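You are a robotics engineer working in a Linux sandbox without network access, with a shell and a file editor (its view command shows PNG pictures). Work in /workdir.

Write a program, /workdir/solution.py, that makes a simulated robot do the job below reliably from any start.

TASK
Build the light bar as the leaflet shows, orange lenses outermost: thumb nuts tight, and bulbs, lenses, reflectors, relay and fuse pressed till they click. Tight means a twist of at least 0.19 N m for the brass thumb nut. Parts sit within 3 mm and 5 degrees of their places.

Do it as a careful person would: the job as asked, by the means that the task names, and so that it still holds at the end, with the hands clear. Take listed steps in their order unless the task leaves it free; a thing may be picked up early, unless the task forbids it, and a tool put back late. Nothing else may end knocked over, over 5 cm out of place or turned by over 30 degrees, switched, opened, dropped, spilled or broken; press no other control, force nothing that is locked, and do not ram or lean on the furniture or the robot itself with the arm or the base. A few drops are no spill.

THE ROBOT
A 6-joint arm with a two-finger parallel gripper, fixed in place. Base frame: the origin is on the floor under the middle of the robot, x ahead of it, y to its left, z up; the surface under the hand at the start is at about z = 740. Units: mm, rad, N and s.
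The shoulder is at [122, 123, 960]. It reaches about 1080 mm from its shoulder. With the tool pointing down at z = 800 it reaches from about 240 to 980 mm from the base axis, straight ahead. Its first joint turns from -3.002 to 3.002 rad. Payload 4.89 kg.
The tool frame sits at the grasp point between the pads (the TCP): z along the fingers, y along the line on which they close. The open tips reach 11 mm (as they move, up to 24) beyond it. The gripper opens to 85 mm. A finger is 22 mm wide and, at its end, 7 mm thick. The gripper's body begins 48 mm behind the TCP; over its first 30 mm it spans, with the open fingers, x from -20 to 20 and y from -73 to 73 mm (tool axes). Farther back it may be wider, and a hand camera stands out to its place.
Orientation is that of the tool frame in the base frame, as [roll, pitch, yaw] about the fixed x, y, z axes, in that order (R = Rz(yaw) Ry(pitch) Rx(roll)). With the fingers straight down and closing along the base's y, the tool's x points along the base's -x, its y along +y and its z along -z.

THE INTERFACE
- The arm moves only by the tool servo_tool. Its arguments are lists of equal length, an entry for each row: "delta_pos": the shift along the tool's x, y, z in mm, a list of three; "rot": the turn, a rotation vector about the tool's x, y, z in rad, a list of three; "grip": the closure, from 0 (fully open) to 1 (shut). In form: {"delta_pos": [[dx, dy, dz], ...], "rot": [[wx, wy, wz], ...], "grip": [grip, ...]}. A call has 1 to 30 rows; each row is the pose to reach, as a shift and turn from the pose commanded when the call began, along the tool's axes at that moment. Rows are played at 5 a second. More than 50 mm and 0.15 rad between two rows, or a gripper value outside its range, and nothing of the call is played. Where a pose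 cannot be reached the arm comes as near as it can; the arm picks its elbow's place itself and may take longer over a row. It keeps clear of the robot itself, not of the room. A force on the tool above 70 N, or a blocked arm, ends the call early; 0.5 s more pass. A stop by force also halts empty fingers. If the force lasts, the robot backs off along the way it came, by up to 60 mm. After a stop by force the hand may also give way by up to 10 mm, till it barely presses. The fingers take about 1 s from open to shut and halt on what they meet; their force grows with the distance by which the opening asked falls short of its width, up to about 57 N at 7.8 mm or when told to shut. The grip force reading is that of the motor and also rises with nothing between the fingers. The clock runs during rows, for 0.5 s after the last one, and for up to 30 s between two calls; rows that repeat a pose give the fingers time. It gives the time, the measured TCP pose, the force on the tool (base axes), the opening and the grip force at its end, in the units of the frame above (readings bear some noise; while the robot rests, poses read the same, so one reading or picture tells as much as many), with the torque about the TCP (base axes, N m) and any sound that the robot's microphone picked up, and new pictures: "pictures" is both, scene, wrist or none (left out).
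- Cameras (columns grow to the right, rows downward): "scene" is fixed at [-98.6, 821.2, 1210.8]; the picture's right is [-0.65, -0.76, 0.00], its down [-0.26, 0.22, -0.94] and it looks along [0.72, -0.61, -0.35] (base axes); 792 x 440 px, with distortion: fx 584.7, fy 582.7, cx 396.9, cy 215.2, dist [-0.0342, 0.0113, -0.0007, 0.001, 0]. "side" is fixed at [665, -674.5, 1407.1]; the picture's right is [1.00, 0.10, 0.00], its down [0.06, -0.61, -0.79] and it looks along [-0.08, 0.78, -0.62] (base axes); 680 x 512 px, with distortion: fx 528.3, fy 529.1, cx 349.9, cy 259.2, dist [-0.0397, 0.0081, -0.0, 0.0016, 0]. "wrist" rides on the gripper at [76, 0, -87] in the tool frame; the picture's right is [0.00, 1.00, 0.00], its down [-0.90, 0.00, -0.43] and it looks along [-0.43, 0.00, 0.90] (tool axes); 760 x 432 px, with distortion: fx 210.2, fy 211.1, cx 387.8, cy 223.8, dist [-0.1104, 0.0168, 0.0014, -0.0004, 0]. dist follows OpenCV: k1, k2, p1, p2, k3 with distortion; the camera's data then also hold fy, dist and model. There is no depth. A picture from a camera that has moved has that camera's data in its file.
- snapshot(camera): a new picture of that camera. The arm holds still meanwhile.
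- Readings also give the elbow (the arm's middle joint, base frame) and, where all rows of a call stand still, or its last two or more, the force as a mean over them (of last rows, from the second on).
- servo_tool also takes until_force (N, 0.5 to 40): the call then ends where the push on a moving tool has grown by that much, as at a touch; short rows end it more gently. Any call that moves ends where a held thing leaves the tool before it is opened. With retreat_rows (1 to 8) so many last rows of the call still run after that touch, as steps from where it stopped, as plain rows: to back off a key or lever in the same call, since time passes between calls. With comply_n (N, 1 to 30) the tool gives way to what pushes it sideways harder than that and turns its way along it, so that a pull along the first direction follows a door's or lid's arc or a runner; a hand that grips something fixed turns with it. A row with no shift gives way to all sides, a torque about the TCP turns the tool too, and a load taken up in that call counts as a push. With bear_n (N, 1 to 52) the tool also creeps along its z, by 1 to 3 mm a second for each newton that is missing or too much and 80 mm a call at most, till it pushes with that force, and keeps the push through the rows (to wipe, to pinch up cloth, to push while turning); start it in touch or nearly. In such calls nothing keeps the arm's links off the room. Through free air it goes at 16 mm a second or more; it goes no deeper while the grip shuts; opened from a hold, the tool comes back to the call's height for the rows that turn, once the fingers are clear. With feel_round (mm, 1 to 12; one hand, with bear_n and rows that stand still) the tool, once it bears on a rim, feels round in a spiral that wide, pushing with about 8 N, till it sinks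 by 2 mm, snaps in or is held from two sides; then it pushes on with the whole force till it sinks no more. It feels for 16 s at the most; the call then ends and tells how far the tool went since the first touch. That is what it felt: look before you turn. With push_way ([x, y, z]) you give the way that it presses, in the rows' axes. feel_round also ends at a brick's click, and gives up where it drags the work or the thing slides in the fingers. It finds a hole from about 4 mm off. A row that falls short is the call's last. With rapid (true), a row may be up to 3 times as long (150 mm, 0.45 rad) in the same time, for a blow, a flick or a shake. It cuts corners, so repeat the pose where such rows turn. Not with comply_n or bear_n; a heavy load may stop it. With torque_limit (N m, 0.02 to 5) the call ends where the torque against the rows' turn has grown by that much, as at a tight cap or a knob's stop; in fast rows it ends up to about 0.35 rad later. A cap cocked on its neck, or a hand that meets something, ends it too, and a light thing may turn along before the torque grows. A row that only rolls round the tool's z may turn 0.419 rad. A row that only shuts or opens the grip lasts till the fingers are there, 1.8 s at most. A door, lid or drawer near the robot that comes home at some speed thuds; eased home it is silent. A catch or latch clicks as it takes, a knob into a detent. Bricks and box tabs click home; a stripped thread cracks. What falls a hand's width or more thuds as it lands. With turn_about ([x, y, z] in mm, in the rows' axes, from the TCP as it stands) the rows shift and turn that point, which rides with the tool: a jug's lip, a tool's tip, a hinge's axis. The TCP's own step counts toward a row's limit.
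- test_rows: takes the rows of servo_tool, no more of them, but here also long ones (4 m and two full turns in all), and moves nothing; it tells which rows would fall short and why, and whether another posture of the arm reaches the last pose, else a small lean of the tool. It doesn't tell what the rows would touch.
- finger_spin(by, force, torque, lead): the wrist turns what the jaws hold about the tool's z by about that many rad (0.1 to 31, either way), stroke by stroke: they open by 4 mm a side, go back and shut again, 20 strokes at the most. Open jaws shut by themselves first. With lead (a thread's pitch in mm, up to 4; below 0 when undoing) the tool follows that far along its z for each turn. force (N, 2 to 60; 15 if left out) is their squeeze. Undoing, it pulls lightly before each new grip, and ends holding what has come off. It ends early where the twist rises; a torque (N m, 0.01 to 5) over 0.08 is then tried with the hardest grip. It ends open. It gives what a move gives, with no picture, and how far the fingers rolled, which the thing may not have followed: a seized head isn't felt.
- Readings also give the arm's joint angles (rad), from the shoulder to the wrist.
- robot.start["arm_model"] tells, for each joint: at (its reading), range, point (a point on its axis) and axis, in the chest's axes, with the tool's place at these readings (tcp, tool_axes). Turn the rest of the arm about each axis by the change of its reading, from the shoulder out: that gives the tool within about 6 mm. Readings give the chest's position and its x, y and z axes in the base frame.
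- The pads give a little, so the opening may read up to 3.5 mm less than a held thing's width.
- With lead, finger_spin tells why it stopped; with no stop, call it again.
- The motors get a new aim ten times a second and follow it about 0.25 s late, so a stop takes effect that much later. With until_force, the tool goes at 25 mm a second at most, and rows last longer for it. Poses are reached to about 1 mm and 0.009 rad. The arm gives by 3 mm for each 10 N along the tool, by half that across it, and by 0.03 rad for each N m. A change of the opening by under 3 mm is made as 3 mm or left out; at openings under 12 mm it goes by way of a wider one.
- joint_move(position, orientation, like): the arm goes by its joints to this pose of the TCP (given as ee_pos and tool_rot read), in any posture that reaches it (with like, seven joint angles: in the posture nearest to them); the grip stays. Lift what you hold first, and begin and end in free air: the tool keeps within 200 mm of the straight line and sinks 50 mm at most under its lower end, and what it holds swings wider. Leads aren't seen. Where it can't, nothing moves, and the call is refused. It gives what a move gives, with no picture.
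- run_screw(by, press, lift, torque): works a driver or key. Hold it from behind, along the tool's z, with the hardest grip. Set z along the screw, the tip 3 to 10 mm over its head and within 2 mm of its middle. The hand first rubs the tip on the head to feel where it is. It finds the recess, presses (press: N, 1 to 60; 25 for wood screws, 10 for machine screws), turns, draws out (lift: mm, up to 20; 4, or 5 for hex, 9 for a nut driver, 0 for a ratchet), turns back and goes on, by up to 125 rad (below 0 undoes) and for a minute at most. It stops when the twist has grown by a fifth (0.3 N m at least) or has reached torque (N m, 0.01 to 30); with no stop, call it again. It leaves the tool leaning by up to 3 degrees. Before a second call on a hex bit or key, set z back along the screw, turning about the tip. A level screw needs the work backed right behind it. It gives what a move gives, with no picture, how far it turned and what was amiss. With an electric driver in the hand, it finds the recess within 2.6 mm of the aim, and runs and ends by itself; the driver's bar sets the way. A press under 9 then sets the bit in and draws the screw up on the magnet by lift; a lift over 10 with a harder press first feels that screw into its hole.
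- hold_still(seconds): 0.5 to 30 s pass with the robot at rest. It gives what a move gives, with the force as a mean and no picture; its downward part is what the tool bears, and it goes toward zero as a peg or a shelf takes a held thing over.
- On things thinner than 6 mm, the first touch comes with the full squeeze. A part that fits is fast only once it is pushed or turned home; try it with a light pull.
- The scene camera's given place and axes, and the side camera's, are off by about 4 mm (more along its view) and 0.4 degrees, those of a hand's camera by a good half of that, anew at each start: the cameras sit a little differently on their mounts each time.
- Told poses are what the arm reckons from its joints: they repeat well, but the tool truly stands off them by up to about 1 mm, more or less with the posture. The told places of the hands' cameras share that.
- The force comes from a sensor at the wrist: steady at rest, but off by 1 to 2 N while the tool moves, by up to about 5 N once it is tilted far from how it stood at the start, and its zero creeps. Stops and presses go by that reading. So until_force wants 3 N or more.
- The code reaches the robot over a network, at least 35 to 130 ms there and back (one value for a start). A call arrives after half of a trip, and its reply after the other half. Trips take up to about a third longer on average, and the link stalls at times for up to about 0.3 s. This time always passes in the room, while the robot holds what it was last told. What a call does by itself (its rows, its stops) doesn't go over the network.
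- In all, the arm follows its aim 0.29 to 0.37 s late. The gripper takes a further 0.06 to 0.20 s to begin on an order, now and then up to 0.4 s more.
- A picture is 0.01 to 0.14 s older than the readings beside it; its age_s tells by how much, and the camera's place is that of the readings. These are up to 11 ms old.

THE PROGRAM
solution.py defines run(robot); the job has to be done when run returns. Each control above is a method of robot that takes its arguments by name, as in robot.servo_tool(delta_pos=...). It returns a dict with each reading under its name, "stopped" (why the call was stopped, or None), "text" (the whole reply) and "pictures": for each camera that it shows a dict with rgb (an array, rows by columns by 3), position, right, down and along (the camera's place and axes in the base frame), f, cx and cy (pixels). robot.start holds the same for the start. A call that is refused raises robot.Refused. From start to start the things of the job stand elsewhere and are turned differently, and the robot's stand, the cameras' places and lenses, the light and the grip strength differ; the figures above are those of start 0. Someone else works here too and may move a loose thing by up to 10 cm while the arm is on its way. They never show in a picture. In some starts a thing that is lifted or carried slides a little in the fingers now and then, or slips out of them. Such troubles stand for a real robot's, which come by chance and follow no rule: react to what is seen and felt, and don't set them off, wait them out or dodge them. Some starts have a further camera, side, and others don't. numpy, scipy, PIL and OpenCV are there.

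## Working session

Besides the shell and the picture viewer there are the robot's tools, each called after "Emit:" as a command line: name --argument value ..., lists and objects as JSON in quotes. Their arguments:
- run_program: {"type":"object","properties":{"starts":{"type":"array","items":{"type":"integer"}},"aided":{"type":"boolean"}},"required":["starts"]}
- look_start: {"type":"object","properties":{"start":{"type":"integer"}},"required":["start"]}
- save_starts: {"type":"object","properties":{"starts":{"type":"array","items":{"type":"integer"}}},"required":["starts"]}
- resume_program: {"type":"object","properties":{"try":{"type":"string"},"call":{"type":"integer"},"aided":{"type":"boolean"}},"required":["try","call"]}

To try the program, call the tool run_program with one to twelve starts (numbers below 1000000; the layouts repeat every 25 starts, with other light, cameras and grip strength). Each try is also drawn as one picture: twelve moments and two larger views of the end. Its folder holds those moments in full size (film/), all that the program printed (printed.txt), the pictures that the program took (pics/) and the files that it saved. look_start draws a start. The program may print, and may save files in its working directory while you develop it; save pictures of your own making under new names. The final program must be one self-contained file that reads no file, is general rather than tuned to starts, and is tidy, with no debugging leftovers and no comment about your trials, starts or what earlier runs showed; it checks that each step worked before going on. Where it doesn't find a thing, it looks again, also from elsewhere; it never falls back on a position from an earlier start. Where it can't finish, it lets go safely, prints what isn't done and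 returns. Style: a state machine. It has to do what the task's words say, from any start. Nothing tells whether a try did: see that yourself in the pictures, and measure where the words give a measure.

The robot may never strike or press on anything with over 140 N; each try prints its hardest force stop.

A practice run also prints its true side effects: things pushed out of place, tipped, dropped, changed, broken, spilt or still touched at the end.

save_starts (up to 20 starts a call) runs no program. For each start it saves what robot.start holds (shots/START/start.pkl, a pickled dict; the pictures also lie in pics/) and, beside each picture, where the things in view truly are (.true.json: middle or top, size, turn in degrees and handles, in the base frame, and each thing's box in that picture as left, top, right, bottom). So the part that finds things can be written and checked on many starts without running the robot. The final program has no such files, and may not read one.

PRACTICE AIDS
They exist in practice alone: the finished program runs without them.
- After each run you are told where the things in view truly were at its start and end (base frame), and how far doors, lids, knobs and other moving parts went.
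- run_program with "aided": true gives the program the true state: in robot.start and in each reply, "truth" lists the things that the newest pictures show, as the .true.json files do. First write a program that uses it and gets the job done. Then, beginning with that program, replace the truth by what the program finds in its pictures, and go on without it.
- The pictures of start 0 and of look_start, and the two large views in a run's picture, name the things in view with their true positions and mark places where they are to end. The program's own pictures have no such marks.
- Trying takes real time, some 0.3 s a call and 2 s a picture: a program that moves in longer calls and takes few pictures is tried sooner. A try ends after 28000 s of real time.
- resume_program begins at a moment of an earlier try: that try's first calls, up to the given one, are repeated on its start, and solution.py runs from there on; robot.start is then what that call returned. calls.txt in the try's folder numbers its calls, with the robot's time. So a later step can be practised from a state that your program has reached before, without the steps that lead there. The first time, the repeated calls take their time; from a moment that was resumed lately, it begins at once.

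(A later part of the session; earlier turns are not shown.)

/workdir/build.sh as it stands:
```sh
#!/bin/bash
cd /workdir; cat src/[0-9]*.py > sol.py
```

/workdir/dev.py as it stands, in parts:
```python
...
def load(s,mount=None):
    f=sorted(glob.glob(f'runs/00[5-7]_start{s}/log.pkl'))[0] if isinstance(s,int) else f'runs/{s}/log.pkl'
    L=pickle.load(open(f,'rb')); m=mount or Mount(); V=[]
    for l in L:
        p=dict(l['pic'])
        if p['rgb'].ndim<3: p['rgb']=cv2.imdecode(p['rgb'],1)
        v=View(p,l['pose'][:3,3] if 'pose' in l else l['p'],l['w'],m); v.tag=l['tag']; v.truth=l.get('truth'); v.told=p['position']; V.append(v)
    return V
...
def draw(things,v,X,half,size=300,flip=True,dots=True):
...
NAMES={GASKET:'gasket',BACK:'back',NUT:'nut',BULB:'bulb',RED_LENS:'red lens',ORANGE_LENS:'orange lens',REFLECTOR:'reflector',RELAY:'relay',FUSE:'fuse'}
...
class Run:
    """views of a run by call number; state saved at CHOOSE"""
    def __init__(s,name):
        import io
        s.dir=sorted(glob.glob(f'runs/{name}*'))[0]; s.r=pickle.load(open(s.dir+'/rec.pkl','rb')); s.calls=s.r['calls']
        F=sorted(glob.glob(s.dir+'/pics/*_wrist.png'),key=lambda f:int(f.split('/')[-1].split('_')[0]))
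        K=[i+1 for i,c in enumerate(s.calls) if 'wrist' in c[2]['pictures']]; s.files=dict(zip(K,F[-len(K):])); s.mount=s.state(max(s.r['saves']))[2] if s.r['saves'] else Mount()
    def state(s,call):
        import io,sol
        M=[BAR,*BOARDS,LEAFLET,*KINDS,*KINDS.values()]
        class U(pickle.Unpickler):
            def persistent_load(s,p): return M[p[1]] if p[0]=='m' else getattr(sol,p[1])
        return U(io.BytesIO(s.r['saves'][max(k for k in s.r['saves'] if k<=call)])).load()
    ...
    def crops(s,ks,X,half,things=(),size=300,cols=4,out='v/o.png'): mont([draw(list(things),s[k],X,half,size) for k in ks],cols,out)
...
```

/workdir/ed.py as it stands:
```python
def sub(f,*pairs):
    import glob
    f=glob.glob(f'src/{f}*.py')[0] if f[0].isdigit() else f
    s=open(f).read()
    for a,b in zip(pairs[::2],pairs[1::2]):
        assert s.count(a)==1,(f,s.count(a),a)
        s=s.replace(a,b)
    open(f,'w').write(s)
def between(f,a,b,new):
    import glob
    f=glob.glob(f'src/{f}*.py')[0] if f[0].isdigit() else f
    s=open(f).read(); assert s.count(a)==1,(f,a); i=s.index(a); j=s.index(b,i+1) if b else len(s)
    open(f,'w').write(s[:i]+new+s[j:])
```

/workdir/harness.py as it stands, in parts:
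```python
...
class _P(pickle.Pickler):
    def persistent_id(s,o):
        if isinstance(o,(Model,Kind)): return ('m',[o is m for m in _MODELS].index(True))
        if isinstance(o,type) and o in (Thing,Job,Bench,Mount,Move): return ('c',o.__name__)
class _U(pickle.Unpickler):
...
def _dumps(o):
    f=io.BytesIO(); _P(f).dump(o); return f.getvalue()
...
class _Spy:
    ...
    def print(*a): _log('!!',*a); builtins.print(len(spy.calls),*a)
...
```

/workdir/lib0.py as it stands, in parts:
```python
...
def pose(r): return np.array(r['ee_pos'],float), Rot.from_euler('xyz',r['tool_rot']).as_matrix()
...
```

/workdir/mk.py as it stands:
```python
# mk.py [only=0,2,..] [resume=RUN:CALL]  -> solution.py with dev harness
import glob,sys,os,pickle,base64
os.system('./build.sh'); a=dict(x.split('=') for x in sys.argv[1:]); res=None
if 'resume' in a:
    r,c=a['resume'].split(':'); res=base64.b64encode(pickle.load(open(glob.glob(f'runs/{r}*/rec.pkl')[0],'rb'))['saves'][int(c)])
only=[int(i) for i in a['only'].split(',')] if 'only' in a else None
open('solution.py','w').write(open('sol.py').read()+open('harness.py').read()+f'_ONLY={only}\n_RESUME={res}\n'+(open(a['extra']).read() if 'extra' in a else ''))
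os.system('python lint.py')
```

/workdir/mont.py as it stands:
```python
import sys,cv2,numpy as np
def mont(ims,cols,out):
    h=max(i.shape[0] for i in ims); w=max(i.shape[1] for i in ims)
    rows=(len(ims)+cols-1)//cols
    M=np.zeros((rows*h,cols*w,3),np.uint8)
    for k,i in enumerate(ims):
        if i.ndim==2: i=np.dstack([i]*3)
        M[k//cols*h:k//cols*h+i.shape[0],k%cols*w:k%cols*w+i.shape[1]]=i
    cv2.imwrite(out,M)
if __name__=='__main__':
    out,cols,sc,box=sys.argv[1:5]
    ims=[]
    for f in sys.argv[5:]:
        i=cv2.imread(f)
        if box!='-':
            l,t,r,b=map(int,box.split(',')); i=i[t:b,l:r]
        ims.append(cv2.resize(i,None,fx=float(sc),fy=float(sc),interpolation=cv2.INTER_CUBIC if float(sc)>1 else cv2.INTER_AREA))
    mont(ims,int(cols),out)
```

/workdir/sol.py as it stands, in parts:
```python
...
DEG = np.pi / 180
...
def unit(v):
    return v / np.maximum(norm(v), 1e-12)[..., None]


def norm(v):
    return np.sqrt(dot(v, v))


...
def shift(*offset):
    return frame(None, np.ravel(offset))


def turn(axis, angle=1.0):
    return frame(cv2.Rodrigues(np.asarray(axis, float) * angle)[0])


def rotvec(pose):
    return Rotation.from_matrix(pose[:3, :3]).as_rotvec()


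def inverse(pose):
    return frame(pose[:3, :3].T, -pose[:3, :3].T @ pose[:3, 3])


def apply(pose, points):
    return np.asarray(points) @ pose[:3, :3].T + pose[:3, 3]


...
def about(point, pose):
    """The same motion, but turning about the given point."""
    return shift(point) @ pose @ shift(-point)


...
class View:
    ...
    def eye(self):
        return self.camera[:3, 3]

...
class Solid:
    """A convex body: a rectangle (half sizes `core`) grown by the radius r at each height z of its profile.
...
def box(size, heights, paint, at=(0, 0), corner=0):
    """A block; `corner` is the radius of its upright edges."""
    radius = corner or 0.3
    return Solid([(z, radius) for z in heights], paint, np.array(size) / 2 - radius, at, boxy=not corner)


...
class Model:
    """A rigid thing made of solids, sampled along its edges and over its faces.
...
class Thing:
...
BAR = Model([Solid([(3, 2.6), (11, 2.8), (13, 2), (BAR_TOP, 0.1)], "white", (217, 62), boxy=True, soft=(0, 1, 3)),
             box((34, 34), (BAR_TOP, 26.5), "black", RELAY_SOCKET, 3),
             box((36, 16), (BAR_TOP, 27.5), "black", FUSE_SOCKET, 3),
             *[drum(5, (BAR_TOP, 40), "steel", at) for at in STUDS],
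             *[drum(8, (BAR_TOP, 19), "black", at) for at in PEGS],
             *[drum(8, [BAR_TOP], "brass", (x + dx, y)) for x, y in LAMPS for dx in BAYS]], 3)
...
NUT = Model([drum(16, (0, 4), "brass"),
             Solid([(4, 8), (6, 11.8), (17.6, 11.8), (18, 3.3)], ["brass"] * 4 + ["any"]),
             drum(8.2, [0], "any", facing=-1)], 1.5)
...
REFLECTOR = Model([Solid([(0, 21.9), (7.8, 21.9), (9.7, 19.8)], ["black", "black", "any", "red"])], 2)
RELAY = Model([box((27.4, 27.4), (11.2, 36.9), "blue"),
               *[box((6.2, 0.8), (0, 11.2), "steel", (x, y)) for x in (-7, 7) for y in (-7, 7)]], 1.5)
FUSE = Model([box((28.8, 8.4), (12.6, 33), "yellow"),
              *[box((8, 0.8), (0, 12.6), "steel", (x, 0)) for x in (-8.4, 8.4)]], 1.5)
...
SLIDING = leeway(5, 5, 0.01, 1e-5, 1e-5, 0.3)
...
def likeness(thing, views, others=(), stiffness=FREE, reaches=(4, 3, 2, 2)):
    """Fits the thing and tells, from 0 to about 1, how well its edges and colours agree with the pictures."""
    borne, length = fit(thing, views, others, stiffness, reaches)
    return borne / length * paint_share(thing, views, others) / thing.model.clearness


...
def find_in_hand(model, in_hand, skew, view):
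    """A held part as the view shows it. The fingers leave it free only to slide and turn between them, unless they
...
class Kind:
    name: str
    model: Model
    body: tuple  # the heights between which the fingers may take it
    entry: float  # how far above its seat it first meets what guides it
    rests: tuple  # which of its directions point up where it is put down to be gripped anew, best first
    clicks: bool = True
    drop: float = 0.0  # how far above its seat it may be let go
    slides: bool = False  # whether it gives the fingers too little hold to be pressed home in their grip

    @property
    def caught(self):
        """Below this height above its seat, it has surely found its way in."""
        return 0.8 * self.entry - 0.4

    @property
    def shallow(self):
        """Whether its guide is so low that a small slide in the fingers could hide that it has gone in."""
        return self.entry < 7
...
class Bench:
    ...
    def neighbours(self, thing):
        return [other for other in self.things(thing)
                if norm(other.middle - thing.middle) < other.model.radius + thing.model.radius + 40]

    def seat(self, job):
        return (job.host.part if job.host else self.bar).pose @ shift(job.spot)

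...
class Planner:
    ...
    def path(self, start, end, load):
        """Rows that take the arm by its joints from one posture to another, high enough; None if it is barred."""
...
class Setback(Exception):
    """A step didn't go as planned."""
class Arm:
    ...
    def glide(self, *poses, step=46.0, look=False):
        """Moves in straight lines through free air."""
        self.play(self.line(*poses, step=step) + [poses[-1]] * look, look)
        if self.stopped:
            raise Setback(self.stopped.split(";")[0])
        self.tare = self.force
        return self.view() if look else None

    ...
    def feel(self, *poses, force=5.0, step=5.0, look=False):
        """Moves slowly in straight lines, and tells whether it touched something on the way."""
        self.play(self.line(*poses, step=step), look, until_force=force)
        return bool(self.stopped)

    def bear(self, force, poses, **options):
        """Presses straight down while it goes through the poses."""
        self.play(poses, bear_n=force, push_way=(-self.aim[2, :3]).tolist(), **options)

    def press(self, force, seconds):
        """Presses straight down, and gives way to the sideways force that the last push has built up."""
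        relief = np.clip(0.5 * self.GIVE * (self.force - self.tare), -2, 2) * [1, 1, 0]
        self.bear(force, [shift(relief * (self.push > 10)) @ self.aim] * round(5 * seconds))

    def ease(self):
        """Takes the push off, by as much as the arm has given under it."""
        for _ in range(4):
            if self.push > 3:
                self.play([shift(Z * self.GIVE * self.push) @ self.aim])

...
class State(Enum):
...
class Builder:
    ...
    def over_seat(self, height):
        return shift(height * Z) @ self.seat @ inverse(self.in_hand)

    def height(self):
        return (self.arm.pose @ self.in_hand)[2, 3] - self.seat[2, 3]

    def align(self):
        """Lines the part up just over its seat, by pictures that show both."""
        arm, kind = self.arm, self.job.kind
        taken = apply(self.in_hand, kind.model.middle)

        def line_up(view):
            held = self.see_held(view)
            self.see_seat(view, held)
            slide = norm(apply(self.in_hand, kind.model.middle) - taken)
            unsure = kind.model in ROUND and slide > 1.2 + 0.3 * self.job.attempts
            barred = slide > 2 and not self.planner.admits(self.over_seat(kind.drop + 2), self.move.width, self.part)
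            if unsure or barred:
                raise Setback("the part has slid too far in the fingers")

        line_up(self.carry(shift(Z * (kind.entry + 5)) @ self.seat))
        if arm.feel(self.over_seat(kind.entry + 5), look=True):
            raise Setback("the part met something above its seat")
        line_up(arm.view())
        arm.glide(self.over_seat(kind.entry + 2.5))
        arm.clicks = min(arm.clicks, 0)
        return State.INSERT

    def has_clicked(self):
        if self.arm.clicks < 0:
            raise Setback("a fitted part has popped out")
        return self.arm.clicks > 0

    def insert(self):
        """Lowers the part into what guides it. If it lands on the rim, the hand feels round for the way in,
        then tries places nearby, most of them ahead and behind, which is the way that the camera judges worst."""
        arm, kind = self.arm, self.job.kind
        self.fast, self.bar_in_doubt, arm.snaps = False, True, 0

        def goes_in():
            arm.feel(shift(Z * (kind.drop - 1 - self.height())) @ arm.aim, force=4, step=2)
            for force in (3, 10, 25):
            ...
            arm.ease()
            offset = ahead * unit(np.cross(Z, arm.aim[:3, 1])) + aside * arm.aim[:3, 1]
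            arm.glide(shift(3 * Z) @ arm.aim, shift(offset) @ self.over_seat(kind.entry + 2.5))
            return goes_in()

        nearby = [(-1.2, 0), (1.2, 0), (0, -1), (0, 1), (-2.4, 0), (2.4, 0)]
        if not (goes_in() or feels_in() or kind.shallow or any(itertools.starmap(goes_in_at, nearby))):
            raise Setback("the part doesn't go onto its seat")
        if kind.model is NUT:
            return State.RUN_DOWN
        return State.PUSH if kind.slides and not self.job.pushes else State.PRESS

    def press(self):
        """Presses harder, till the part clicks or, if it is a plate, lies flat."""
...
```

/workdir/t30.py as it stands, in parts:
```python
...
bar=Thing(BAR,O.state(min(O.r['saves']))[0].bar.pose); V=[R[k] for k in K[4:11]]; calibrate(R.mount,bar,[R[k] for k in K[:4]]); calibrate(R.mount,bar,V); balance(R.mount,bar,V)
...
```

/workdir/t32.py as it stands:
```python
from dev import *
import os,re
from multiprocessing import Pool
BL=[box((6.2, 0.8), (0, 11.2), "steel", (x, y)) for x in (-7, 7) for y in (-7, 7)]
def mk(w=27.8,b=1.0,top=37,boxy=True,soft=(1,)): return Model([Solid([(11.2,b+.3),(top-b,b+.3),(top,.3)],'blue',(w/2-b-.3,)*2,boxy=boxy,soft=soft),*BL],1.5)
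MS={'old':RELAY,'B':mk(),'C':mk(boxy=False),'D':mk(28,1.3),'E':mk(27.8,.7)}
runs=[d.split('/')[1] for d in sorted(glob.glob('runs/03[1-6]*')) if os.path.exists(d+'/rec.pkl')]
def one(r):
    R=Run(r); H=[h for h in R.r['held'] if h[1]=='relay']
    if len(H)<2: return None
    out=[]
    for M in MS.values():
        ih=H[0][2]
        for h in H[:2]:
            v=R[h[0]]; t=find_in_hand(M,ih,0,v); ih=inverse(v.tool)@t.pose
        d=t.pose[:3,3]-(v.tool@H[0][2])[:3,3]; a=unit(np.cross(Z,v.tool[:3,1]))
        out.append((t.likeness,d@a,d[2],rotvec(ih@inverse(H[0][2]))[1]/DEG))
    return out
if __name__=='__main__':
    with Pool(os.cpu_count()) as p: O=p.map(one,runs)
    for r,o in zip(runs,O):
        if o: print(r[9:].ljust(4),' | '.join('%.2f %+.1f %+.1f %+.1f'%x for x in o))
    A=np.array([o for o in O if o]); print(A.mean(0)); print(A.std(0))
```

```bash
cd /workdir && cat > t33.py <<'E'
from t32 import *
def two(r):
    R=Run(r); L=open(R.dir+'/log.txt').read(); m=re.findall(r'INSPECT relay @(\d+)[^A-Z]*?(?:.*\n)*?PICK relay @(\d+)',L)
    if not m: return None
    k0,k=map(int,m[0]); b=R.state(k0)[0]; part=[t for t in b.loose if t.model is RELAY][0]; V=[R[i] for i in range(k-2,k+1) if i in R.files]
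    O=b.neighbours(part); likeness(part,V,O); out=[]
    for M in (MS['old'],MS['B'],MS['C']):
        t=Thing(M,part.pose); l=likeness(t,V,O); d=(inverse(part.pose)@t.pose); out.append((l,*(apply(d,24*Z)-24*Z),norm(rotvec(d))/DEG))
    return out
if __name__=='__main__':
    with Pool(os.cpu_count()) as p: O=p.map(two,runs)
    A=np.array([o for o in O if o and o[0][0]>.6]); print(len(A)); print(A.mean(0)); print(A.std(0)); print(A.min(0)[:,0])
E
OMP_NUM_THREADS=1 timeout 550 python t33.py; grep -n "^def likeness" -A10 sol.py; for d in runs/03[1-6]*; do awk -v r=$d '/^[A-Z]/{on=($0~/^ALIGN fuse/)} on&&/held/{sub(/at\[.*/,""); s=s $0} END{if(s)print substr(r,6), s}' $d/log.txt 2>/dev/null; done | sed 's/  */ /g;s/held//g' | cut -c1-150
```

```text
35
[[ 0.95  0.   -0.    0.02  0.06]
 [ 0.92 -0.02  0.01  0.23  0.94]
 [ 0.99  0.09 -0.01  0.19  0.99]]
[[0.1  0.05 0.01 0.08 0.09]
 [0.11 0.19 0.19 0.16 0.64]
 [0.11 0.18 0.14 0.15 0.55]]
[0.75 0.73 0.77]
597:def likeness(thing, views, others=(), stiffness=FREE, reaches=(4, 3, 2, 2)):
598-    """Fits the thing and tells, from 0 to about 1, how well its edges and colours agree with the pictures."""
599-    borne, length = fit(thing, views, others, stiffness, reaches)
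600-    return borne / length * paint_share(thing, views, others) / thing.model.clearness
601-
602-
603-def merit(thing, views, others, reaches):
604-    """Fits the thing, sets its likeness, and tells how much of the pictures it explains."""
605-    borne, length = fit(thing, views, others, FREE, reaches)
606-    share = paint_share(thing, views, others)
607-    thing.likeness = borne / length * share / thing.model.clearness
031_start52  1.34 d[-0.1 -0.12 -0.2 ] r[ 0.03 -0.47 -0.04]  1.36 d[-0.15 -0.04 -0.04] r[ 0.02 -0.05 -0.02] 
031_start53  1.22 d[-0.52 -0.18 0.11] r[ 0. 0.73 -0. ]  1.34 d[-0.31 -0.02 0.36] r[-0. 0.97 0. ] 
031_start56  1.30 d[-0.09 -0.07 0.41] r[-0.02 2.16 0.02]  1.30 d[-0.25 -0.06 0.45] r[-0.04 1.73 0.06] 
031_start61  1.23 d[0.35 0.03 8.62] r[ 0.04 4.5 -0.04]  1.20 d[-0.04 -0.01 -0.08] r[-0. 0.36 0. ] 
031_start63  1.22 d[ 0.08 0.02 -0.09] r[-0.02 1.35 0.02]  1.24 d[-0.19 -0.01 0.16] r[-0.02 1.45 0.02] 
031_start65  1.29 d[0.28 0.02 0.43] r[-0. -0.32 0. ]  1.31 d[-0.09 0. 0.11] r[-0.01 0.17 0.01] 
031_start67  1.20 d[-0.22 -0.03 0.32] r[0. 1.7 0. ]  1.22 d[-0.12 -0.03 0.39] r[ 0.02 1.61 -0.02] 
031_start68  1.29 d[-0.41 0.05 0.23] r[-0.04 2.44 0.05]  1.32 d[-0.23 0.01 0.29] r[-0.01 0.97 0.01] 
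031_start69  1.31 d[-0.16 0.11 6. ] r[-0.02 6.57 0.03]  1.21 d[ 0.2 0.03 -0.42] r[ 0. 0.98 -0.01] 
031_start74  1.26 d[ 0.03 -0.07 0.69] r[-0.02 2.27 0.02]  1.30 d[-0.32 0.02 0.23] r[-0.01 0.93 0.01] 
031_start85  1.34 d[-0.06 0.13 0.45] r[ 0. 2.3 -0. ]  1.37 d[-0.14 0.03 0.18] r[-0. 0.67 0. ] 
034_start57  1.23 d[ 0.06 -0.1 -0.27] r[-0.01 0.32 0.02]  1.18 d[-0.1 -0.04 -0.14] r[-0. -0.06 0.01] 
035_start100  1.29 d[ 0.36 -0.13 0.26] r[ 0.04 1.56 -0.05]  1.26 d[-0.22 0.01 0.09] r[ 0.03 -0.88 -0.04] 
035_start101  1.32 d[-0.4 -0.04 0.17] r[-0. 2.87 -0. ]  1.36 d[-0.19 -0.01 0.22] r[-0.01 0.63 0.01] 
035_start104  1.34 d[-0.26 -0.1 0.49] r[ 0.03 2.58 -0.03]  1.32 d[-0.13 -0.01 0.14] r[ 0.06 0.56 -0.07] 
035_start105  1.10 d[-0.23 -0.04 -0.01] r[ 0.01 0.72 -0.01]  1.15 d[-0.16 -0.05 0.24] r[ 0.03 0.82 -0.04] 
035_start107  1.29 d[-0.55 -0.2 0.25] r[ 0.03 2.77 -0.03]  1.38 d[-0.37 -0.06 0.38] r[ 0.03 0.92 -0.03] 
035_start108  1.32 d[-0.22 -0.3 0.35] r[ 0.02 -0.74 -0.03]  1.34 d[-0.24 -0.06 0.46] r[ 0.02 0.69 -0.03] 
035_start109  1.29 d[-0.22 -0.14 0.56] r[ 0.01 2.96 -0.01]  1.41 d[-0.21 -0.01 0.29] r[-0.02 0.82 0.02] 
035_start110  1.33 d[ 0.04 0. -0.13] r[-0.01 -0.38 0.01]  1.35 d[ 0.03 0. -0.11] r[-0.01 -0.12 0.01] 
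035_start112  1.32 d[ 3.58 -0.29 0.94] r[-0. 12.56 -0.09]  1.44 d[-0.18 0.02 0.17] r[ 0.02 0.07 -0.03]  1.21 d[ 0.41 -0.54 -0.18] r[ 0.06 3.27 -0.07] 
035_start114  1.26 d[0.09 0.17 0.07] r[-0.01 -0.39 0.01]  1.25 d[-0.07 0.09 0.05] r[-0.01 -0.01 0.01] 
035_start121  1.23 d[-0.24 -0.1 0.41] r[ 0.01 2.78 -0. ]  1.32 d[-0.2 -0. 0.22] r[-0.01 0.61 0.01] 
035_start122  0.97 d[-0.5 -0. -0.44] r[ 0. -0.96 -0. ]  0.90 d[-0.01 -0. -0.09] r[ 0. -0.11 -0.01] 
036_start102  1.26 d[ 0.13 0.09 -0.03] r[-0.03 -0.23 0.04]  1.29 d[-0.16 0.01 0.04] r[-0.01 -0.99 0.02] 
036_start103  1.23 d[-0.32 0.1 0.15] r[-0.01 -0.32 0.01]  1.26 d[-0.11 -0.01 0.15] r[ 0.01 0.19 -0.01] 
036_start106  1.26 d[-0.24 -0.1 -0.28] r[ 0.02 0.06 -0.02]  1.28 d[ 0. -0.03 -0.07] r[ 0.01 0.1 -0.02] 
036_start111  1.37 d[-0.46 -0.17 7.67] r[ 0.02 -1.23 -0.02]  1.31 d[ 0.23 -0.01 -0.36] r[ 0.01 0.28 -0.01] 
036_start113  1.33 d[ 0.08 -0.07 0.34] r[-0. -1.61 0.01]  1.36 d[-0.11 -0.02 0.03] r[ 0.01 -0.18 -0.01] 
036_start115  1.36 d[-0.28 0.02 0.02] r[ 0.04 2.41 -0.04]  1.39 d[-0.06 0.05 -0.01] r[0. 0.5 0. ] 
036_start116  1.39 d[-0.14 0.06 0.21] r[ 0.03 2.55 -0.04]  1.38 d[-0.18 0.01 0.12] r[ 0. 0.87 -0. ] 
036_start117  1.25 d[-0.22 -0.02 0.24] r[-0.01 1.38 0.01]  1.37 d[-0.14 -0.03 0.51] r[-0.01 2.22 0.02] 
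036_start118  1.26 d[-0.17 -0.03 0.36] r[-0.01 2.58 0.01]  1.33 d[-0.15 -0.01 0.16] r[ 0. 0.97 -0. ] 
036_start119  1.29 d[ 0.15 -0.08 -0. ] r[0. 0.07 0. ]  1.25 d[ 0.07 -0.03 -0.04] r[-0.01 -0.29 0.02] 
036_start120  1.37 d[-0.27 -0.13 0.6 ] r[ 0.01 3. -0. ]  1.23 d[-0.32 0.01 0.36] r[-0. 0.89 0.01] 
036_start123  1.27 d[-0.37 -0.1 -0.54] r[-0. -1.7 0.02]  1.23 d[ 0.25 -0.05 -0.11] r[-0.01 0.64 0.02] 
```

```bash
cd /workdir && cat > t31.py <<'E'
from dev import *
ims=[]
for r in ('031_start61','031_start69','035_start112','031_start74'):
    R=Run(r); H=[h for h in R.r['held'] if h[1]=='fuse']
    k,_,ih,sk=H[0]; v=R[k]; t0=Thing(FUSE,v.tool@ih); t1=find_in_hand(FUSE,ih,sk,v)
    ims+=[draw([],v,t0.middle,30,330),draw([t0],v,t0.middle,30,330),draw([t1],v,t0.middle,30,330)]
mont(ims,3,'v/o.png')
E
OMP_NUM_THREADS=1 python t31.py
```

```text
(no output)
```

View /workdir/v/o.png

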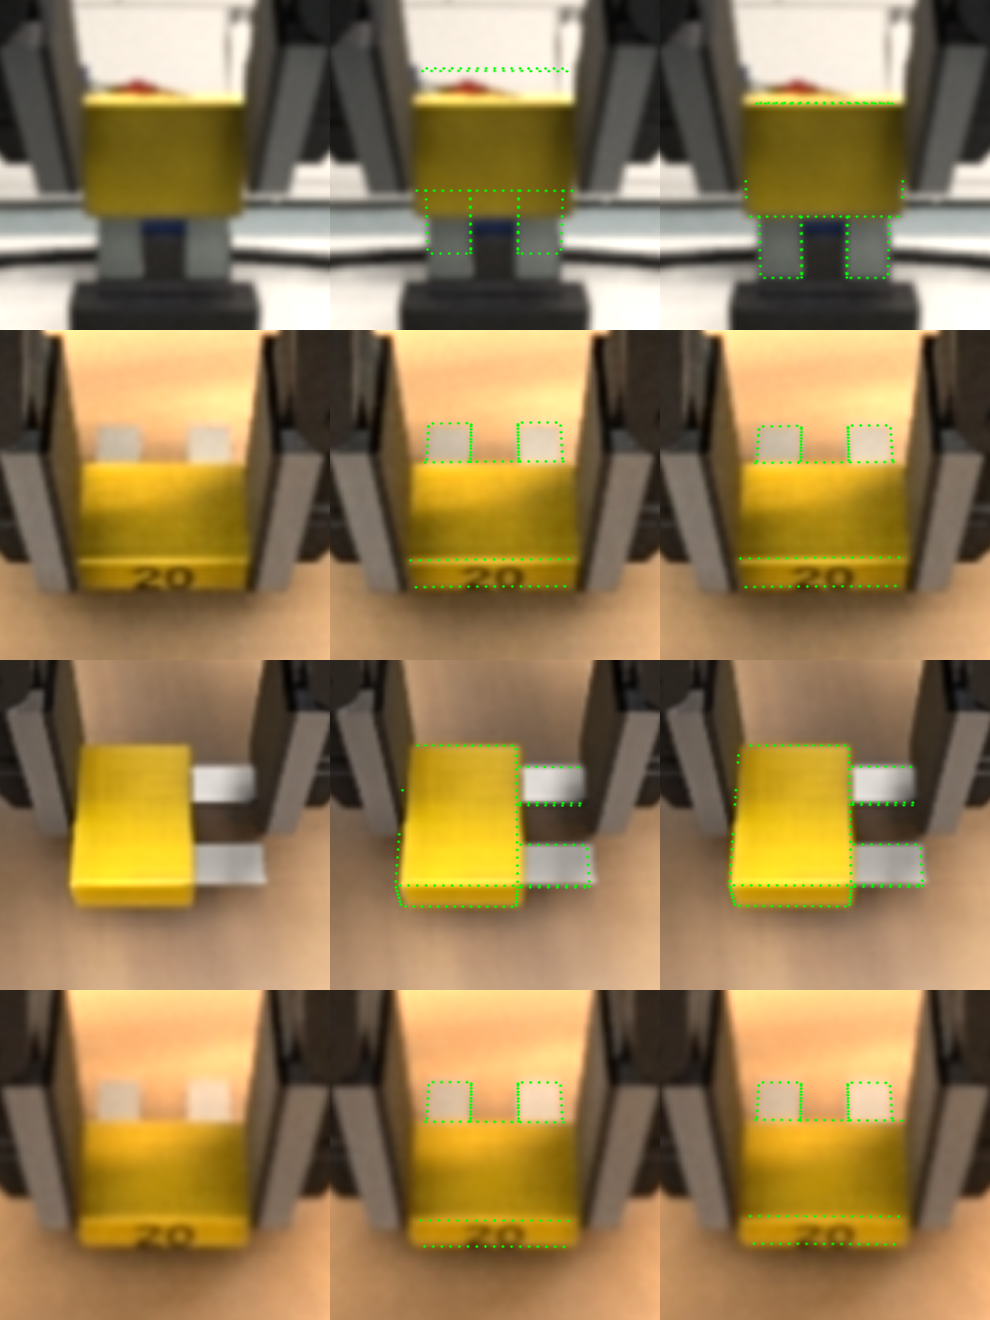

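```bash
cd /workdir && python - <<'E'
import re
s=open('dev.py').read()
print(s[s.index('F=sorted(glob.glob(s.dir'):][:400])
E
ls runs/031_start56/pics | tail -4; python - <<'E'
import pickle
r=pickle.load(open('/workdir/runs/031_start56/rec.pkl','rb')); K=[i+1 for i,c in enumerate(r['calls']) if 'wrist' in c[2]['pictures']]; print(len(K),K[-4:])
E
ls runs/031_start56/pics/*_wrist.png | wc -l
cat > t34.py <<'E'
from dev import *
import os,re
from multiprocessing import Pool
BL=[box((8, 0.8), (0, 12.6), "steel", (x, 0)) for x in (-8.4, 8.4)]
def mk(b=.8,top=33,t=8.4,w=28.8,soft=(1,2)): return Model([Solid([(12.6,.3),(12.6+b,b+.3),(top-b,b+.3),(top,.3)],'yellow',(w/2-b-.3,t/2-b-.3),soft=soft),*BL],1.5)
MS={'old':FUSE,'B':mk(),'C':mk(soft=(0,3)),'D':mk(top=33.4,t=8.8),'E':Model([box((28.8, 8.4), (12.6, 33.4), "yellow"),*BL],1.5)}
runs=[d.split('/')[1] for d in sorted(glob.glob('runs/03[1-6]*')) if os.path.exists(d+'/rec.pkl')]
def one(r):
    R=Run(r); H=[h for h in R.r['held'] if h[1]=='fuse'][-2:]
    if len(H)<2 or H[1][0]-H[0][0]!=1: return None
    out=[]
    for M in MS.values():
        ih=H[0][2]
        for h in H[:2]:
            if h[0] not in R.files: return None
            v=R[h[0]]; t=find_in_hand(M,ih,0,v); ih=inverse(v.tool)@t.pose
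        d=t.pose[:3,3]-(v.tool@H[0][2])[:3,3]; a=unit(np.cross(Z,v.tool[:3,1]))
        out.append((t.likeness,d@a,d[2],rotvec(ih@inverse(H[0][2]))[1]/DEG))
    return out
if __name__=='__main__':
    with Pool(os.cpu_count()) as p: O=p.map(one,runs)
    A=np.array([o for o in O if o and o[0][0]>.9 and abs(o[0][2])<2]); print(len(A)); print(A.mean(0)); print(A.std(0))
    for r,o in zip(runs,O):
        if o and o[0][0]>.9 and abs(o[0][2])>=2: print(r[9:].ljust(4),' | '.join('%.2f %+.1f %+.1f %+.1f'%x for x in o))
E
OMP_NUM_THREADS=1 timeout 550 python t34.py
```

```text
F=sorted(glob.glob(s.dir+'/pics/*_wrist.png'),key=lambda f:int(f.split('/')[-1].split('_')[0]))
        K=[i+1 for i,c in enumerate(s.calls) if 'wrist' in c[2]['pictures']]; s.files=dict(zip(K,F[-len(K):])); s.mount=s.state(max(s.r['saves']))[2] if s.r['saves'] else Mount()
    def state(s,call):
        import io,sol
        M=[BAR,*BOARDS,LEAFLET,*KINDS,*KINDS.values()]
        class U(pickle.Un
812_wrist.json
812_wrist.png
821_wrist.json
821_wrist.png
258 [748, 752, 753, 762]
259
32
[[ 1.31  0.01 -0.03  1.6 ]
 [ 1.29 -0.01 -0.06  1.39]
 [ 1.1   0.7   0.26  1.03]
 [ 1.24 -0.84 -0.21  1.25]
 [ 1.25 -0.79 -0.17  0.01]]
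[[0.06 0.37 0.28 1.94]
 [0.09 0.37 0.27 1.86]
 [0.12 0.93 0.39 1.31]
 [0.08 1.21 0.38 3.54]
 [0.08 0.99 0.35 2.18]]
111  1.31 -6.1 -4.4 -1.0 | 1.21 -5.5 -4.4 -0.3 | 0.98 -5.2 -4.4 -0.0 | 1.31 -6.5 -4.8 -1.2 | 1.31 -6.7 -4.8 -1.1
```

```bash
cd /workdir && cat ed.py | head -20; grep -n "RELAY" src/*.py | grep -v "^src/35"; sed -n '/^class Search/,/^def find_parts/p' src/50_find.py | head -130
```

```text
def sub(f,*pairs):
    import glob
    f=glob.glob(f'src/{f}*.py')[0] if f[0].isdigit() else f
    s=open(f).read()
    for a,b in zip(pairs[::2],pairs[1::2]):
        assert s.count(a)==1,(f,s.count(a),a)
        s=s.replace(a,b)
    open(f,'w').write(s)
def between(f,a,b,new):
    import glob
    f=glob.glob(f'src/{f}*.py')[0] if f[0].isdigit() else f
    s=open(f).read(); assert s.count(a)==1,(f,a); i=s.index(a); j=s.index(b,i+1) if b else len(s)
    open(f,'w').write(s[:i]+new+s[j:])
src/50_find.py:79:    Search(RELAY, "blue", [-Z, X]), Search(NUT, "brass", [Z, -Z, X]), Search(FUSE, "yellow", [Z, X, Y]),
src/55_job.py:66:    Kind("relay", RELAY, (11.2, 36.9), 11.2, (X, Y)),
src/55_job.py:101:            Job(KINDS[RELAY], "", (*RELAY_SOCKET, 15.3)),
class Search:
    """What is needed to tell a small part by its colour and to guess how it lies. `ups` are the
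    directions of its frame that point up where it lies flat."""

    def __init__(self, model, paint, ups):
        self.model, self.bit = model, BITS[paint]
        own = model.skin[model.paints == self.bit]
        self.heart, self.size = Z * np.percentile(own[:, 2], [25, 75]).mean(), np.ptp(own, axis=0)
        painted = np.flatnonzero(model.paints != BITS["any"])
        self.chosen = np.random.default_rng(0).permutation(painted)[:130]
        self.patch = model.patch * len(painted) / len(self.chosen)
        self.rests = [np.array([turn(Z, yaw * DEG) @ swing(up, Z) @ shift(-self.heart)
                                for yaw in range(0, 360 if up[2] == 0 else 1 if model in ROUND else 180, 15)])
                      for up in ups]

    def cover(self, poses, layers):
        """For each pose, the area in mm2 that would have the right colour less that which wouldn't."""
        turns = poses[:, :3, :3].transpose(0, 2, 1)
        points = self.model.skin[self.chosen] @ turns + poses[:, None, :3, 3]
        normals, paints, total = self.model.normals[self.chosen] @ turns, self.model.paints[self.chosen], 0
        for view, layer in layers.items():
            bits = view.lookup(points, layer)
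            worth = np.select([bits & paints > 0, bits & BITS["any"] > 0, bits == BITS["taken"]], [1, 0.5, 0], -1)
            facing = np.maximum(normals @ unit(view.eye - points[0, 0]), 0)
            total = total + worth * facing @ np.where(paints == self.bit, 1, 0.5)
        return total * self.patch / len(layers)

    def shows_colour(self, thing, layers):
        seen = [(view, *skin_seen(thing, view)) for view in layers]
        bits = np.concatenate([view.lookup(points[paints == self.bit], layers[view]) for view, points, paints in seen])
        return np.count_nonzero(bits & self.bit) > 0.3 * len(bits)

    def climb(self, poses, layers, freedom, count):
        """Betters the poses' cover by random steps, and returns the best few that differ, with their cover."""
        chance, covers = np.random.default_rng(1), self.cover(poses, layers)
        for kept, spread in ((8, 4), (8, 3), (6, 2), (4, 1.5), (3, 0.8)):
            poses = poses[np.argsort(-covers)[:kept * count]]
            poses, covers = evolve(poses, 40 * count // len(poses), chance, self.heart, spread * np.array(freedom),
                                   lambda tries: self.cover(tries, layers))
        distinct = []
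        for k in np.argsort(-covers):
            if not any(alike(self.model, poses[k], pose, 25 * DEG) and abs(pose[2, 3] - poses[k, 2, 3]) < 4
                       for _, pose in distinct):
                distinct.append((covers[k], poses[k]))
        return distinct[:count]

    def flat_guesses(self, point, ray, layers):
        for rests in self.rests:
            heights = TABLE_Z + np.array([0, BOARD_TOP, BAR_TOP]) - apply(rests[0], self.model.corners)[:, 2].min()
            poses = np.vstack([shift(point + ray * (height - point[2]) / ray[2]) @ rests for height in heights])
            yield from self.climb(poses, layers, [1, 1, 0, 0, 0, 0.03], 2)

    def tumbled_guesses(self, point, ray, layers):
        turns = [frame(rotation) @ shift(-self.heart) for rotation in Rotation.random(100, 0).as_matrix()]
        return self.climb(shift(point) @ np.vstack([turns, *self.rests]), layers, [1, 1, 1, 0.04, 0.04, 0.04], 4)

    def mixups(self, pose):
        """The poses that the coloured body could be mistaken for."""
        found = [pose]
        for swap in Rotation.create_group("O").as_matrix():
            other = pose @ about(self.heart, frame(swap))
            same_shape = np.all(np.abs(np.abs(swap @ self.size) - self.size) < 9)
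            if same_shape and not any(alike(self.model, other, earlier, 0.1) for earlier in found):
                found.append(other)
        return found[1:]

    def tilts(self, pose):
        """The poses that colour alone hardly tells from this one: tilted or, for a nut, lying any way round."""
        found = [pose @ about(self.heart, turn(axis, angle)) for axis in np.eye(3) for angle in (-0.5, -0.25, 0.25, 0.5)]
        if self.model is NUT:
            found += [shift(apply(pose - rest, NUT.middle)) @ rest for rest in self.rests[-1]]
        return found


SEARCHES = {search.model: search for search in [
    Search(RED_LENS, "red", [Z, X, Y]), Search(REFLECTOR, "red", [Z]), Search(ORANGE_LENS, "orange", [Z, X, Y]),
    Search(RELAY, "blue", [-Z, X]), Search(NUT, "brass", [Z, -Z, X]), Search(FUSE, "yellow", [Z, X, Y]),
    Search(BULB, "yellow", [Z, -Z, X])]}
BLOBS = [BITS["red"], BITS["orange"], BITS["blue"], BITS["brass"] | BITS["yellow"]]


def alike(model, pose, other, limit):
    """Whether two poses are turned the same way, given that each part looks the same after half a turn."""
    return angle_between(pose[:3, 2], other[:3, 2]) < limit and (
        model in ROUND or abs(pose[:3, 0] @ other[:3, 0]) > np.cos(limit))


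def identify(point, ray, searches, layers, others, hint=None):
    """The part that best explains the colour seen along a ray through a point, if any does."""
    views, results = list(layers), [(0, Thing(None, None), None)]
    others = [other for other in others if norm(other.middle - point) < other.model.radius + 50]

    def attempt(search, pose):
        thing = Thing(search.model, pose)
        worth = merit(thing, views, others, (5, 3, 2)) * max(search.cover(thing.pose[None], layers)[0], 0) ** 0.3
        if thing.model in (RED_LENS, ORANGE_LENS) and thing.pose[2, 2] < 0.5:
            worth *= 0.75
        if thing.cloud[:, 2].min() > TABLE_Z - 4 and search.shows_colour(thing, layers):
            results.append((worth, thing, search))
            results.sort(key=lambda result: -result[0])

    if hint is not None:
        attempt(searches[0], hint)
    for guess in (Search.flat_guesses, Search.tumbled_guesses, Search.flat_guesses):
        guesses = [(cover, search, pose) for search in searches for cover, pose in guess(search, point, ray, layers)]
        most = max(cover for cover, _, _ in guesses)
        for cover, search, pose in guesses:
            if cover > max(0.5 * most, 25):
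                attempt(search, pose)
        _, thing, search = results[0]
        for pose in search.mixups(thing.pose) if thing.likeness > 0.3 else ():
            attempt(search, pose)
        _, thing, search = results[0]
        sure = 1.5 * GOOD if thing.model is BULB else GOOD  # a bulb matches well even end for end
        if thing.likeness > sure or most < 25 or (search is None and guess is Search.tumbled_guesses):
            break
        if search:
            point, ray = apply(thing.pose, search.heart), Z
    for vary in (Search.tilts, Search.mixups) if 0.25 < thing.likeness < GOOD else ():
        _, thing, search = results[0]
        for pose in vary(search, thing.pose):
            attempt(search, pose)
    return results[0][1] if results[0][1].likeness > FAIR else None


def blot(layers, thing):
    """Marks what a known thing hides, or shows of its own colour, as taken."""
    for view, layer in layers.items():
        mask = np.zeros(layer.shape, np.uint8)
        if thing.model in SEARCHES:
```

```bash
cd /workdir && python - <<'E'
from ed import *
sub('50','''        found = [pose @ about(self.heart, turn(axis, angle)) for axis in np.eye(3) for angle in (-0.5, -0.25, 0.25, 0.5)]
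''','''        found = [pose @ about(self.heart, turn(axis, tilt)) for axis in (X, Y, Z) for tilt in (-0.5, -0.25, 0.25, 0.5)]
''')
sub('35','''box((27.4, 27.4), (11.2, 36.9), "blue"),''','''Solid([(11.2, 1.3), (36, 1.3), (37, 0.3)], "blue", (12.6, 12.6), soft=(1,)),''')
sub('55','''Kind("relay", RELAY, (11.2, 36.9), 11.2, (X, Y)),
    Kind("fuse", FUSE, (12.6, 33), 12.6, (Y,))]}''','''Kind("relay", RELAY, (11.2, 37), 11.2, (X, Y), sinks=True),
    Kind("fuse", FUSE, (12.6, 33), 12.6, (Y,), sinks=True)]}''',
'''to be pressed home in their grip
''','''to be pressed home in their grip
    sinks: bool = False  # whether it has blades, which sink into their contacts as the push grows
''')
between('80','''        arm, kind = self.arm, self.job.kind
        self.fast, self.bar_in_doubt, arm.snaps''','''        if kind.model is NUT:
            return State.RUN_DOWN''','''        arm, kind = self.arm, self.job.kind
        self.fast, self.bar_in_doubt, arm.snaps = False, True, 0
        must_sink = kind.sinks and self.height() > kind.entry

        def goes_in():
            arm.feel(shift(Z * (kind.drop - 1 - self.height())) @ arm.aim, force=4, step=2)
            for force in (3, 10, 25):
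                before = arm.pose[2, 3]
                if kind.clicks and not self.has_clicked():
                    arm.press(force, 1.2)
            blocked = must_sink and arm.pose[2, 3] > before - 1.5
            return self.has_clicked() or (self.height() < kind.caught and not blocked)

        def feels_in():
            arm.ease()
            if not self.has_clicked():
                arm.bear(8, [arm.aim] * 5, feel_round=3)
            return goes_in()

        def lift_to(ahead, aside):
            arm.ease()
            offset = ahead * unit(np.cross(Z, arm.aim[:3, 1])) + aside * arm.aim[:3, 1]
            arm.glide(shift(3 * Z) @ arm.aim, shift(offset) @ self.over_seat(kind.entry + 2.5))

        def goes_in_at(ahead, aside):
            lift_to(ahead, aside)
            return goes_in()

        nearby = [(-1.2, 0), (1.2, 0), (0, -1), (0, 1), (-2.4, 0), (2.4, 0)]
        if not (goes_in() or feels_in() or kind.shallow or any(itertools.starmap(goes_in_at, nearby))):
            lift_to(0, 0)
            raise Setback("the part doesn't go onto its seat")
''')
E
python mk.py; cp v/sol_038.py solution.py
cat > t35.py <<'E'
from t30 import *
import sol
# what the held relay looked like in 149
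V=[R[k] for k in (637,638,639)]
part=next(t for t in b.loose if t.model is RELAY)
print([k for k in K if 600<k<680])
for k in (644,645): R.open[k]=28
R.crops([644,645,666,669],apply(b.seat(jobs[18]),35*Z),35,[],400,2)
E
OMP_NUM_THREADS=1 python t35.py
```

```text
unknown attrs set()
unused [] [] long lines 0
1.1271689227755466 [683.21 220.25 762.44]Traceback (most recent call last):
  File "/workdir/t35.py", line 4, in <module>
    V=[R[k] for k in (637,638,639)]
       ~^^^
  File "/workdir/dev.py", line 126, in __getitem__
    p=json.load(open(s.files[k][:-3]+'json')); p['rgb']=cv2.imread(s.files[k])[...,::-1]
                     ~~~~~~~^^^
KeyError: 639
```

```bash
cd /workdir && cat > t35.py <<'E'
from t30 import *
import sol,os
b0=O.state(min(O.r['saves']))[0]
bar0=Thing(BAR,b0.bar.pose); print(likeness(bar0,V,(),SLIDING,(12,8,6,4,3,2)),bar0.middle,b0.bar.middle,bar.middle)
bar0=Thing(BAR,bar.pose); print(likeness(bar0,V,(),SLIDING,(8,6,4,3,2)),bar0.middle)
T=bar0.pose@inverse(b0.bar.pose)
orig=next(t for t in O.state(k)[0].loose if t.model is RELAY).pose
for t in [*b.boards,b.leaflet,*[t for t in b.loose if t is not part]]: t.pose=T@t.pose
exec(open('harness.py').read().split('_LOG=[]')[0],sol.__dict__)
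st=pickle.load(open('shots/149/start.pkl','rb')); st={k:st[k] for k in('arm_model','chest position')}
for j in jobs: j.pushes=0
saves={666:sol._dumps((b,jobs,R.mount,st,1))}
part.pose=T@orig; saves[636]=sol._dumps((b,jobs,R.mount,st,1))
os.makedirs('runs/900_fake',exist_ok=True); pickle.dump(dict(saves=saves),open('runs/900_fake/rec.pkl','wb')); print([(NAMES[t.model],t.middle) for t in b.loose])
E
ls shots | tr '\n' ' '
```

```text
0 1 10 11 12 13 14 15 16 17 18 19 2 20 21 22 23 24 3 4 5 6 7 8 9 
```

Emit:
save_starts --starts '[149]'

```text
shots/149: start.pkl, pics/000_scene.true.json, pics/000_wrist.true.json, pics/000_side.true.json
```

```bash
cd /workdir && OMP_NUM_THREADS=1 python t35.py && python - <<'E'
import json
for t in json.load(open('/workdir/shots/149/pics/000_scene.true.json')):
    if isinstance(t,dict) and ('relay' in t['name'] or 'light bar' in t['name']): print(t['name'],t.get('centre'))
E
python mk.py resume=900:636
```

```text
1.1271689227755466 [683.21 220.25 762.44]
1.220038958424254 [683.23 219.85 761.4 ] [683.02 219.71 761.33] [683.21 220.25 762.44]
1.393761450508003 [683.08 220.15 762.44]
[('relay', array([487.62, 571.34, 764.39])), ('fuse', array([ 470.81, -242.88,  750.83]))]
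unknown attrs set()
unused [] [] long lines 0
```

Emit:
resume_program --try "038_start149" --call 636

```text
start 149: the program crashed; ended at 1397 s after 0 calls; force stops 0; side effects: none; picture: runs/040_start149/film.png
truly, at the start (base frame, mm): white light bar middle [684.0, 220.0, 760.0], turned -96.0 degrees; black gasket middle [775.0, 565.0, 759.0], turned -90.0 degrees; grey lamp back middle [690.0, 565.0, 756.0], turned -90.0 degrees; black gasket middle [775.0, -135.0, 759.0], turned -90.0 degrees; grey lamp back middle [690.0, -135.0, 757.0], turned -90.0 degrees; brass thumb nut middle [488.0, 467.0, 758.0], turned 117.0 degrees; led bulb middle [557.0, 608.0, 756.0], turned -169.0 degrees; brass thumb nut middle [543.0, 577.0, 758.0], turned -90.0 degrees; led bulb middle [495.0, 638.0, 756.0], turned -33.0 degrees; orange lens middle [609.0, 638.0, 763.0], turned -90.0 degrees; red lens middle [609.0, 565.0, 763.0], turned -90.0 degrees; round reflector middle [609.0, 492.0, 754.0], turned -90.0 degrees; blue relay middle [487.0, 571.0, 763.0], turned -164.0 degrees; brass thumb nut middle [525.0, -92.0, 758.0], turned -139.0 degrees; led bulb middle [536.0, -154.0, 756.0], turned 50.0 degrees; brass thumb nut middle [490.0, -191.0, 758.0], turned -106.0 degrees
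truly, at the end (base frame, mm): white light bar middle [684.0, 219.0, 760.0], turned -96.0 degrees; black gasket middle [726.0, 356.0, 756.0], turned -96.0 degrees; grey lamp back middle [725.0, 356.0, 765.0], turned -96.0 degrees; black gasket middle [694.0, 78.0, 756.0], turned 84.0 degrees; grey lamp back middle [694.0, 78.0, 765.0], turned 84.0 degrees; brass thumb nut middle [718.0, 294.0, 777.0], turned 71.0 degrees; led bulb middle [728.0, 381.0, 776.0], turned -52.0 degrees; brass thumb nut middle [732.0, 417.0, 777.0], turned -114.0 degrees; led bulb middle [722.0, 330.0, 776.0], turned 159.0 degrees; orange lens middle [728.0, 381.0, 783.0], turned -96.0 degrees; red lens middle [722.0, 330.0, 783.0], turned -96.0 degrees; round reflector middle [664.0, 363.0, 759.0], turned -111.0 degrees; blue relay middle [487.0, 571.0, 763.0], turned -164.0 degrees; brass thumb nut middle [687.0, 16.0, 777.0], turned -148.0 degrees; led bulb middle [697.0, 103.0, 776.0], turned -111.0 degrees; brass thumb nut middle [701.0, 139.0, 777.0], turned -81.0 degrees
Traceback (most recent call last):
  File "solution.py", line 2288, in run
    bench,jobs,mount,start,surveys=_U(io.BytesIO(base64.b64decode(_RESUME))).load(); spy.start={**start,**robot.start,'arm_model':start['arm_model']}
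                                   ~~~~~~~~~~~~~~~~~~~~~~~~~~~~~~~~~~~~~~~~~~~~~~^^
ModuleNotFoundError: No module named 'sol'
```

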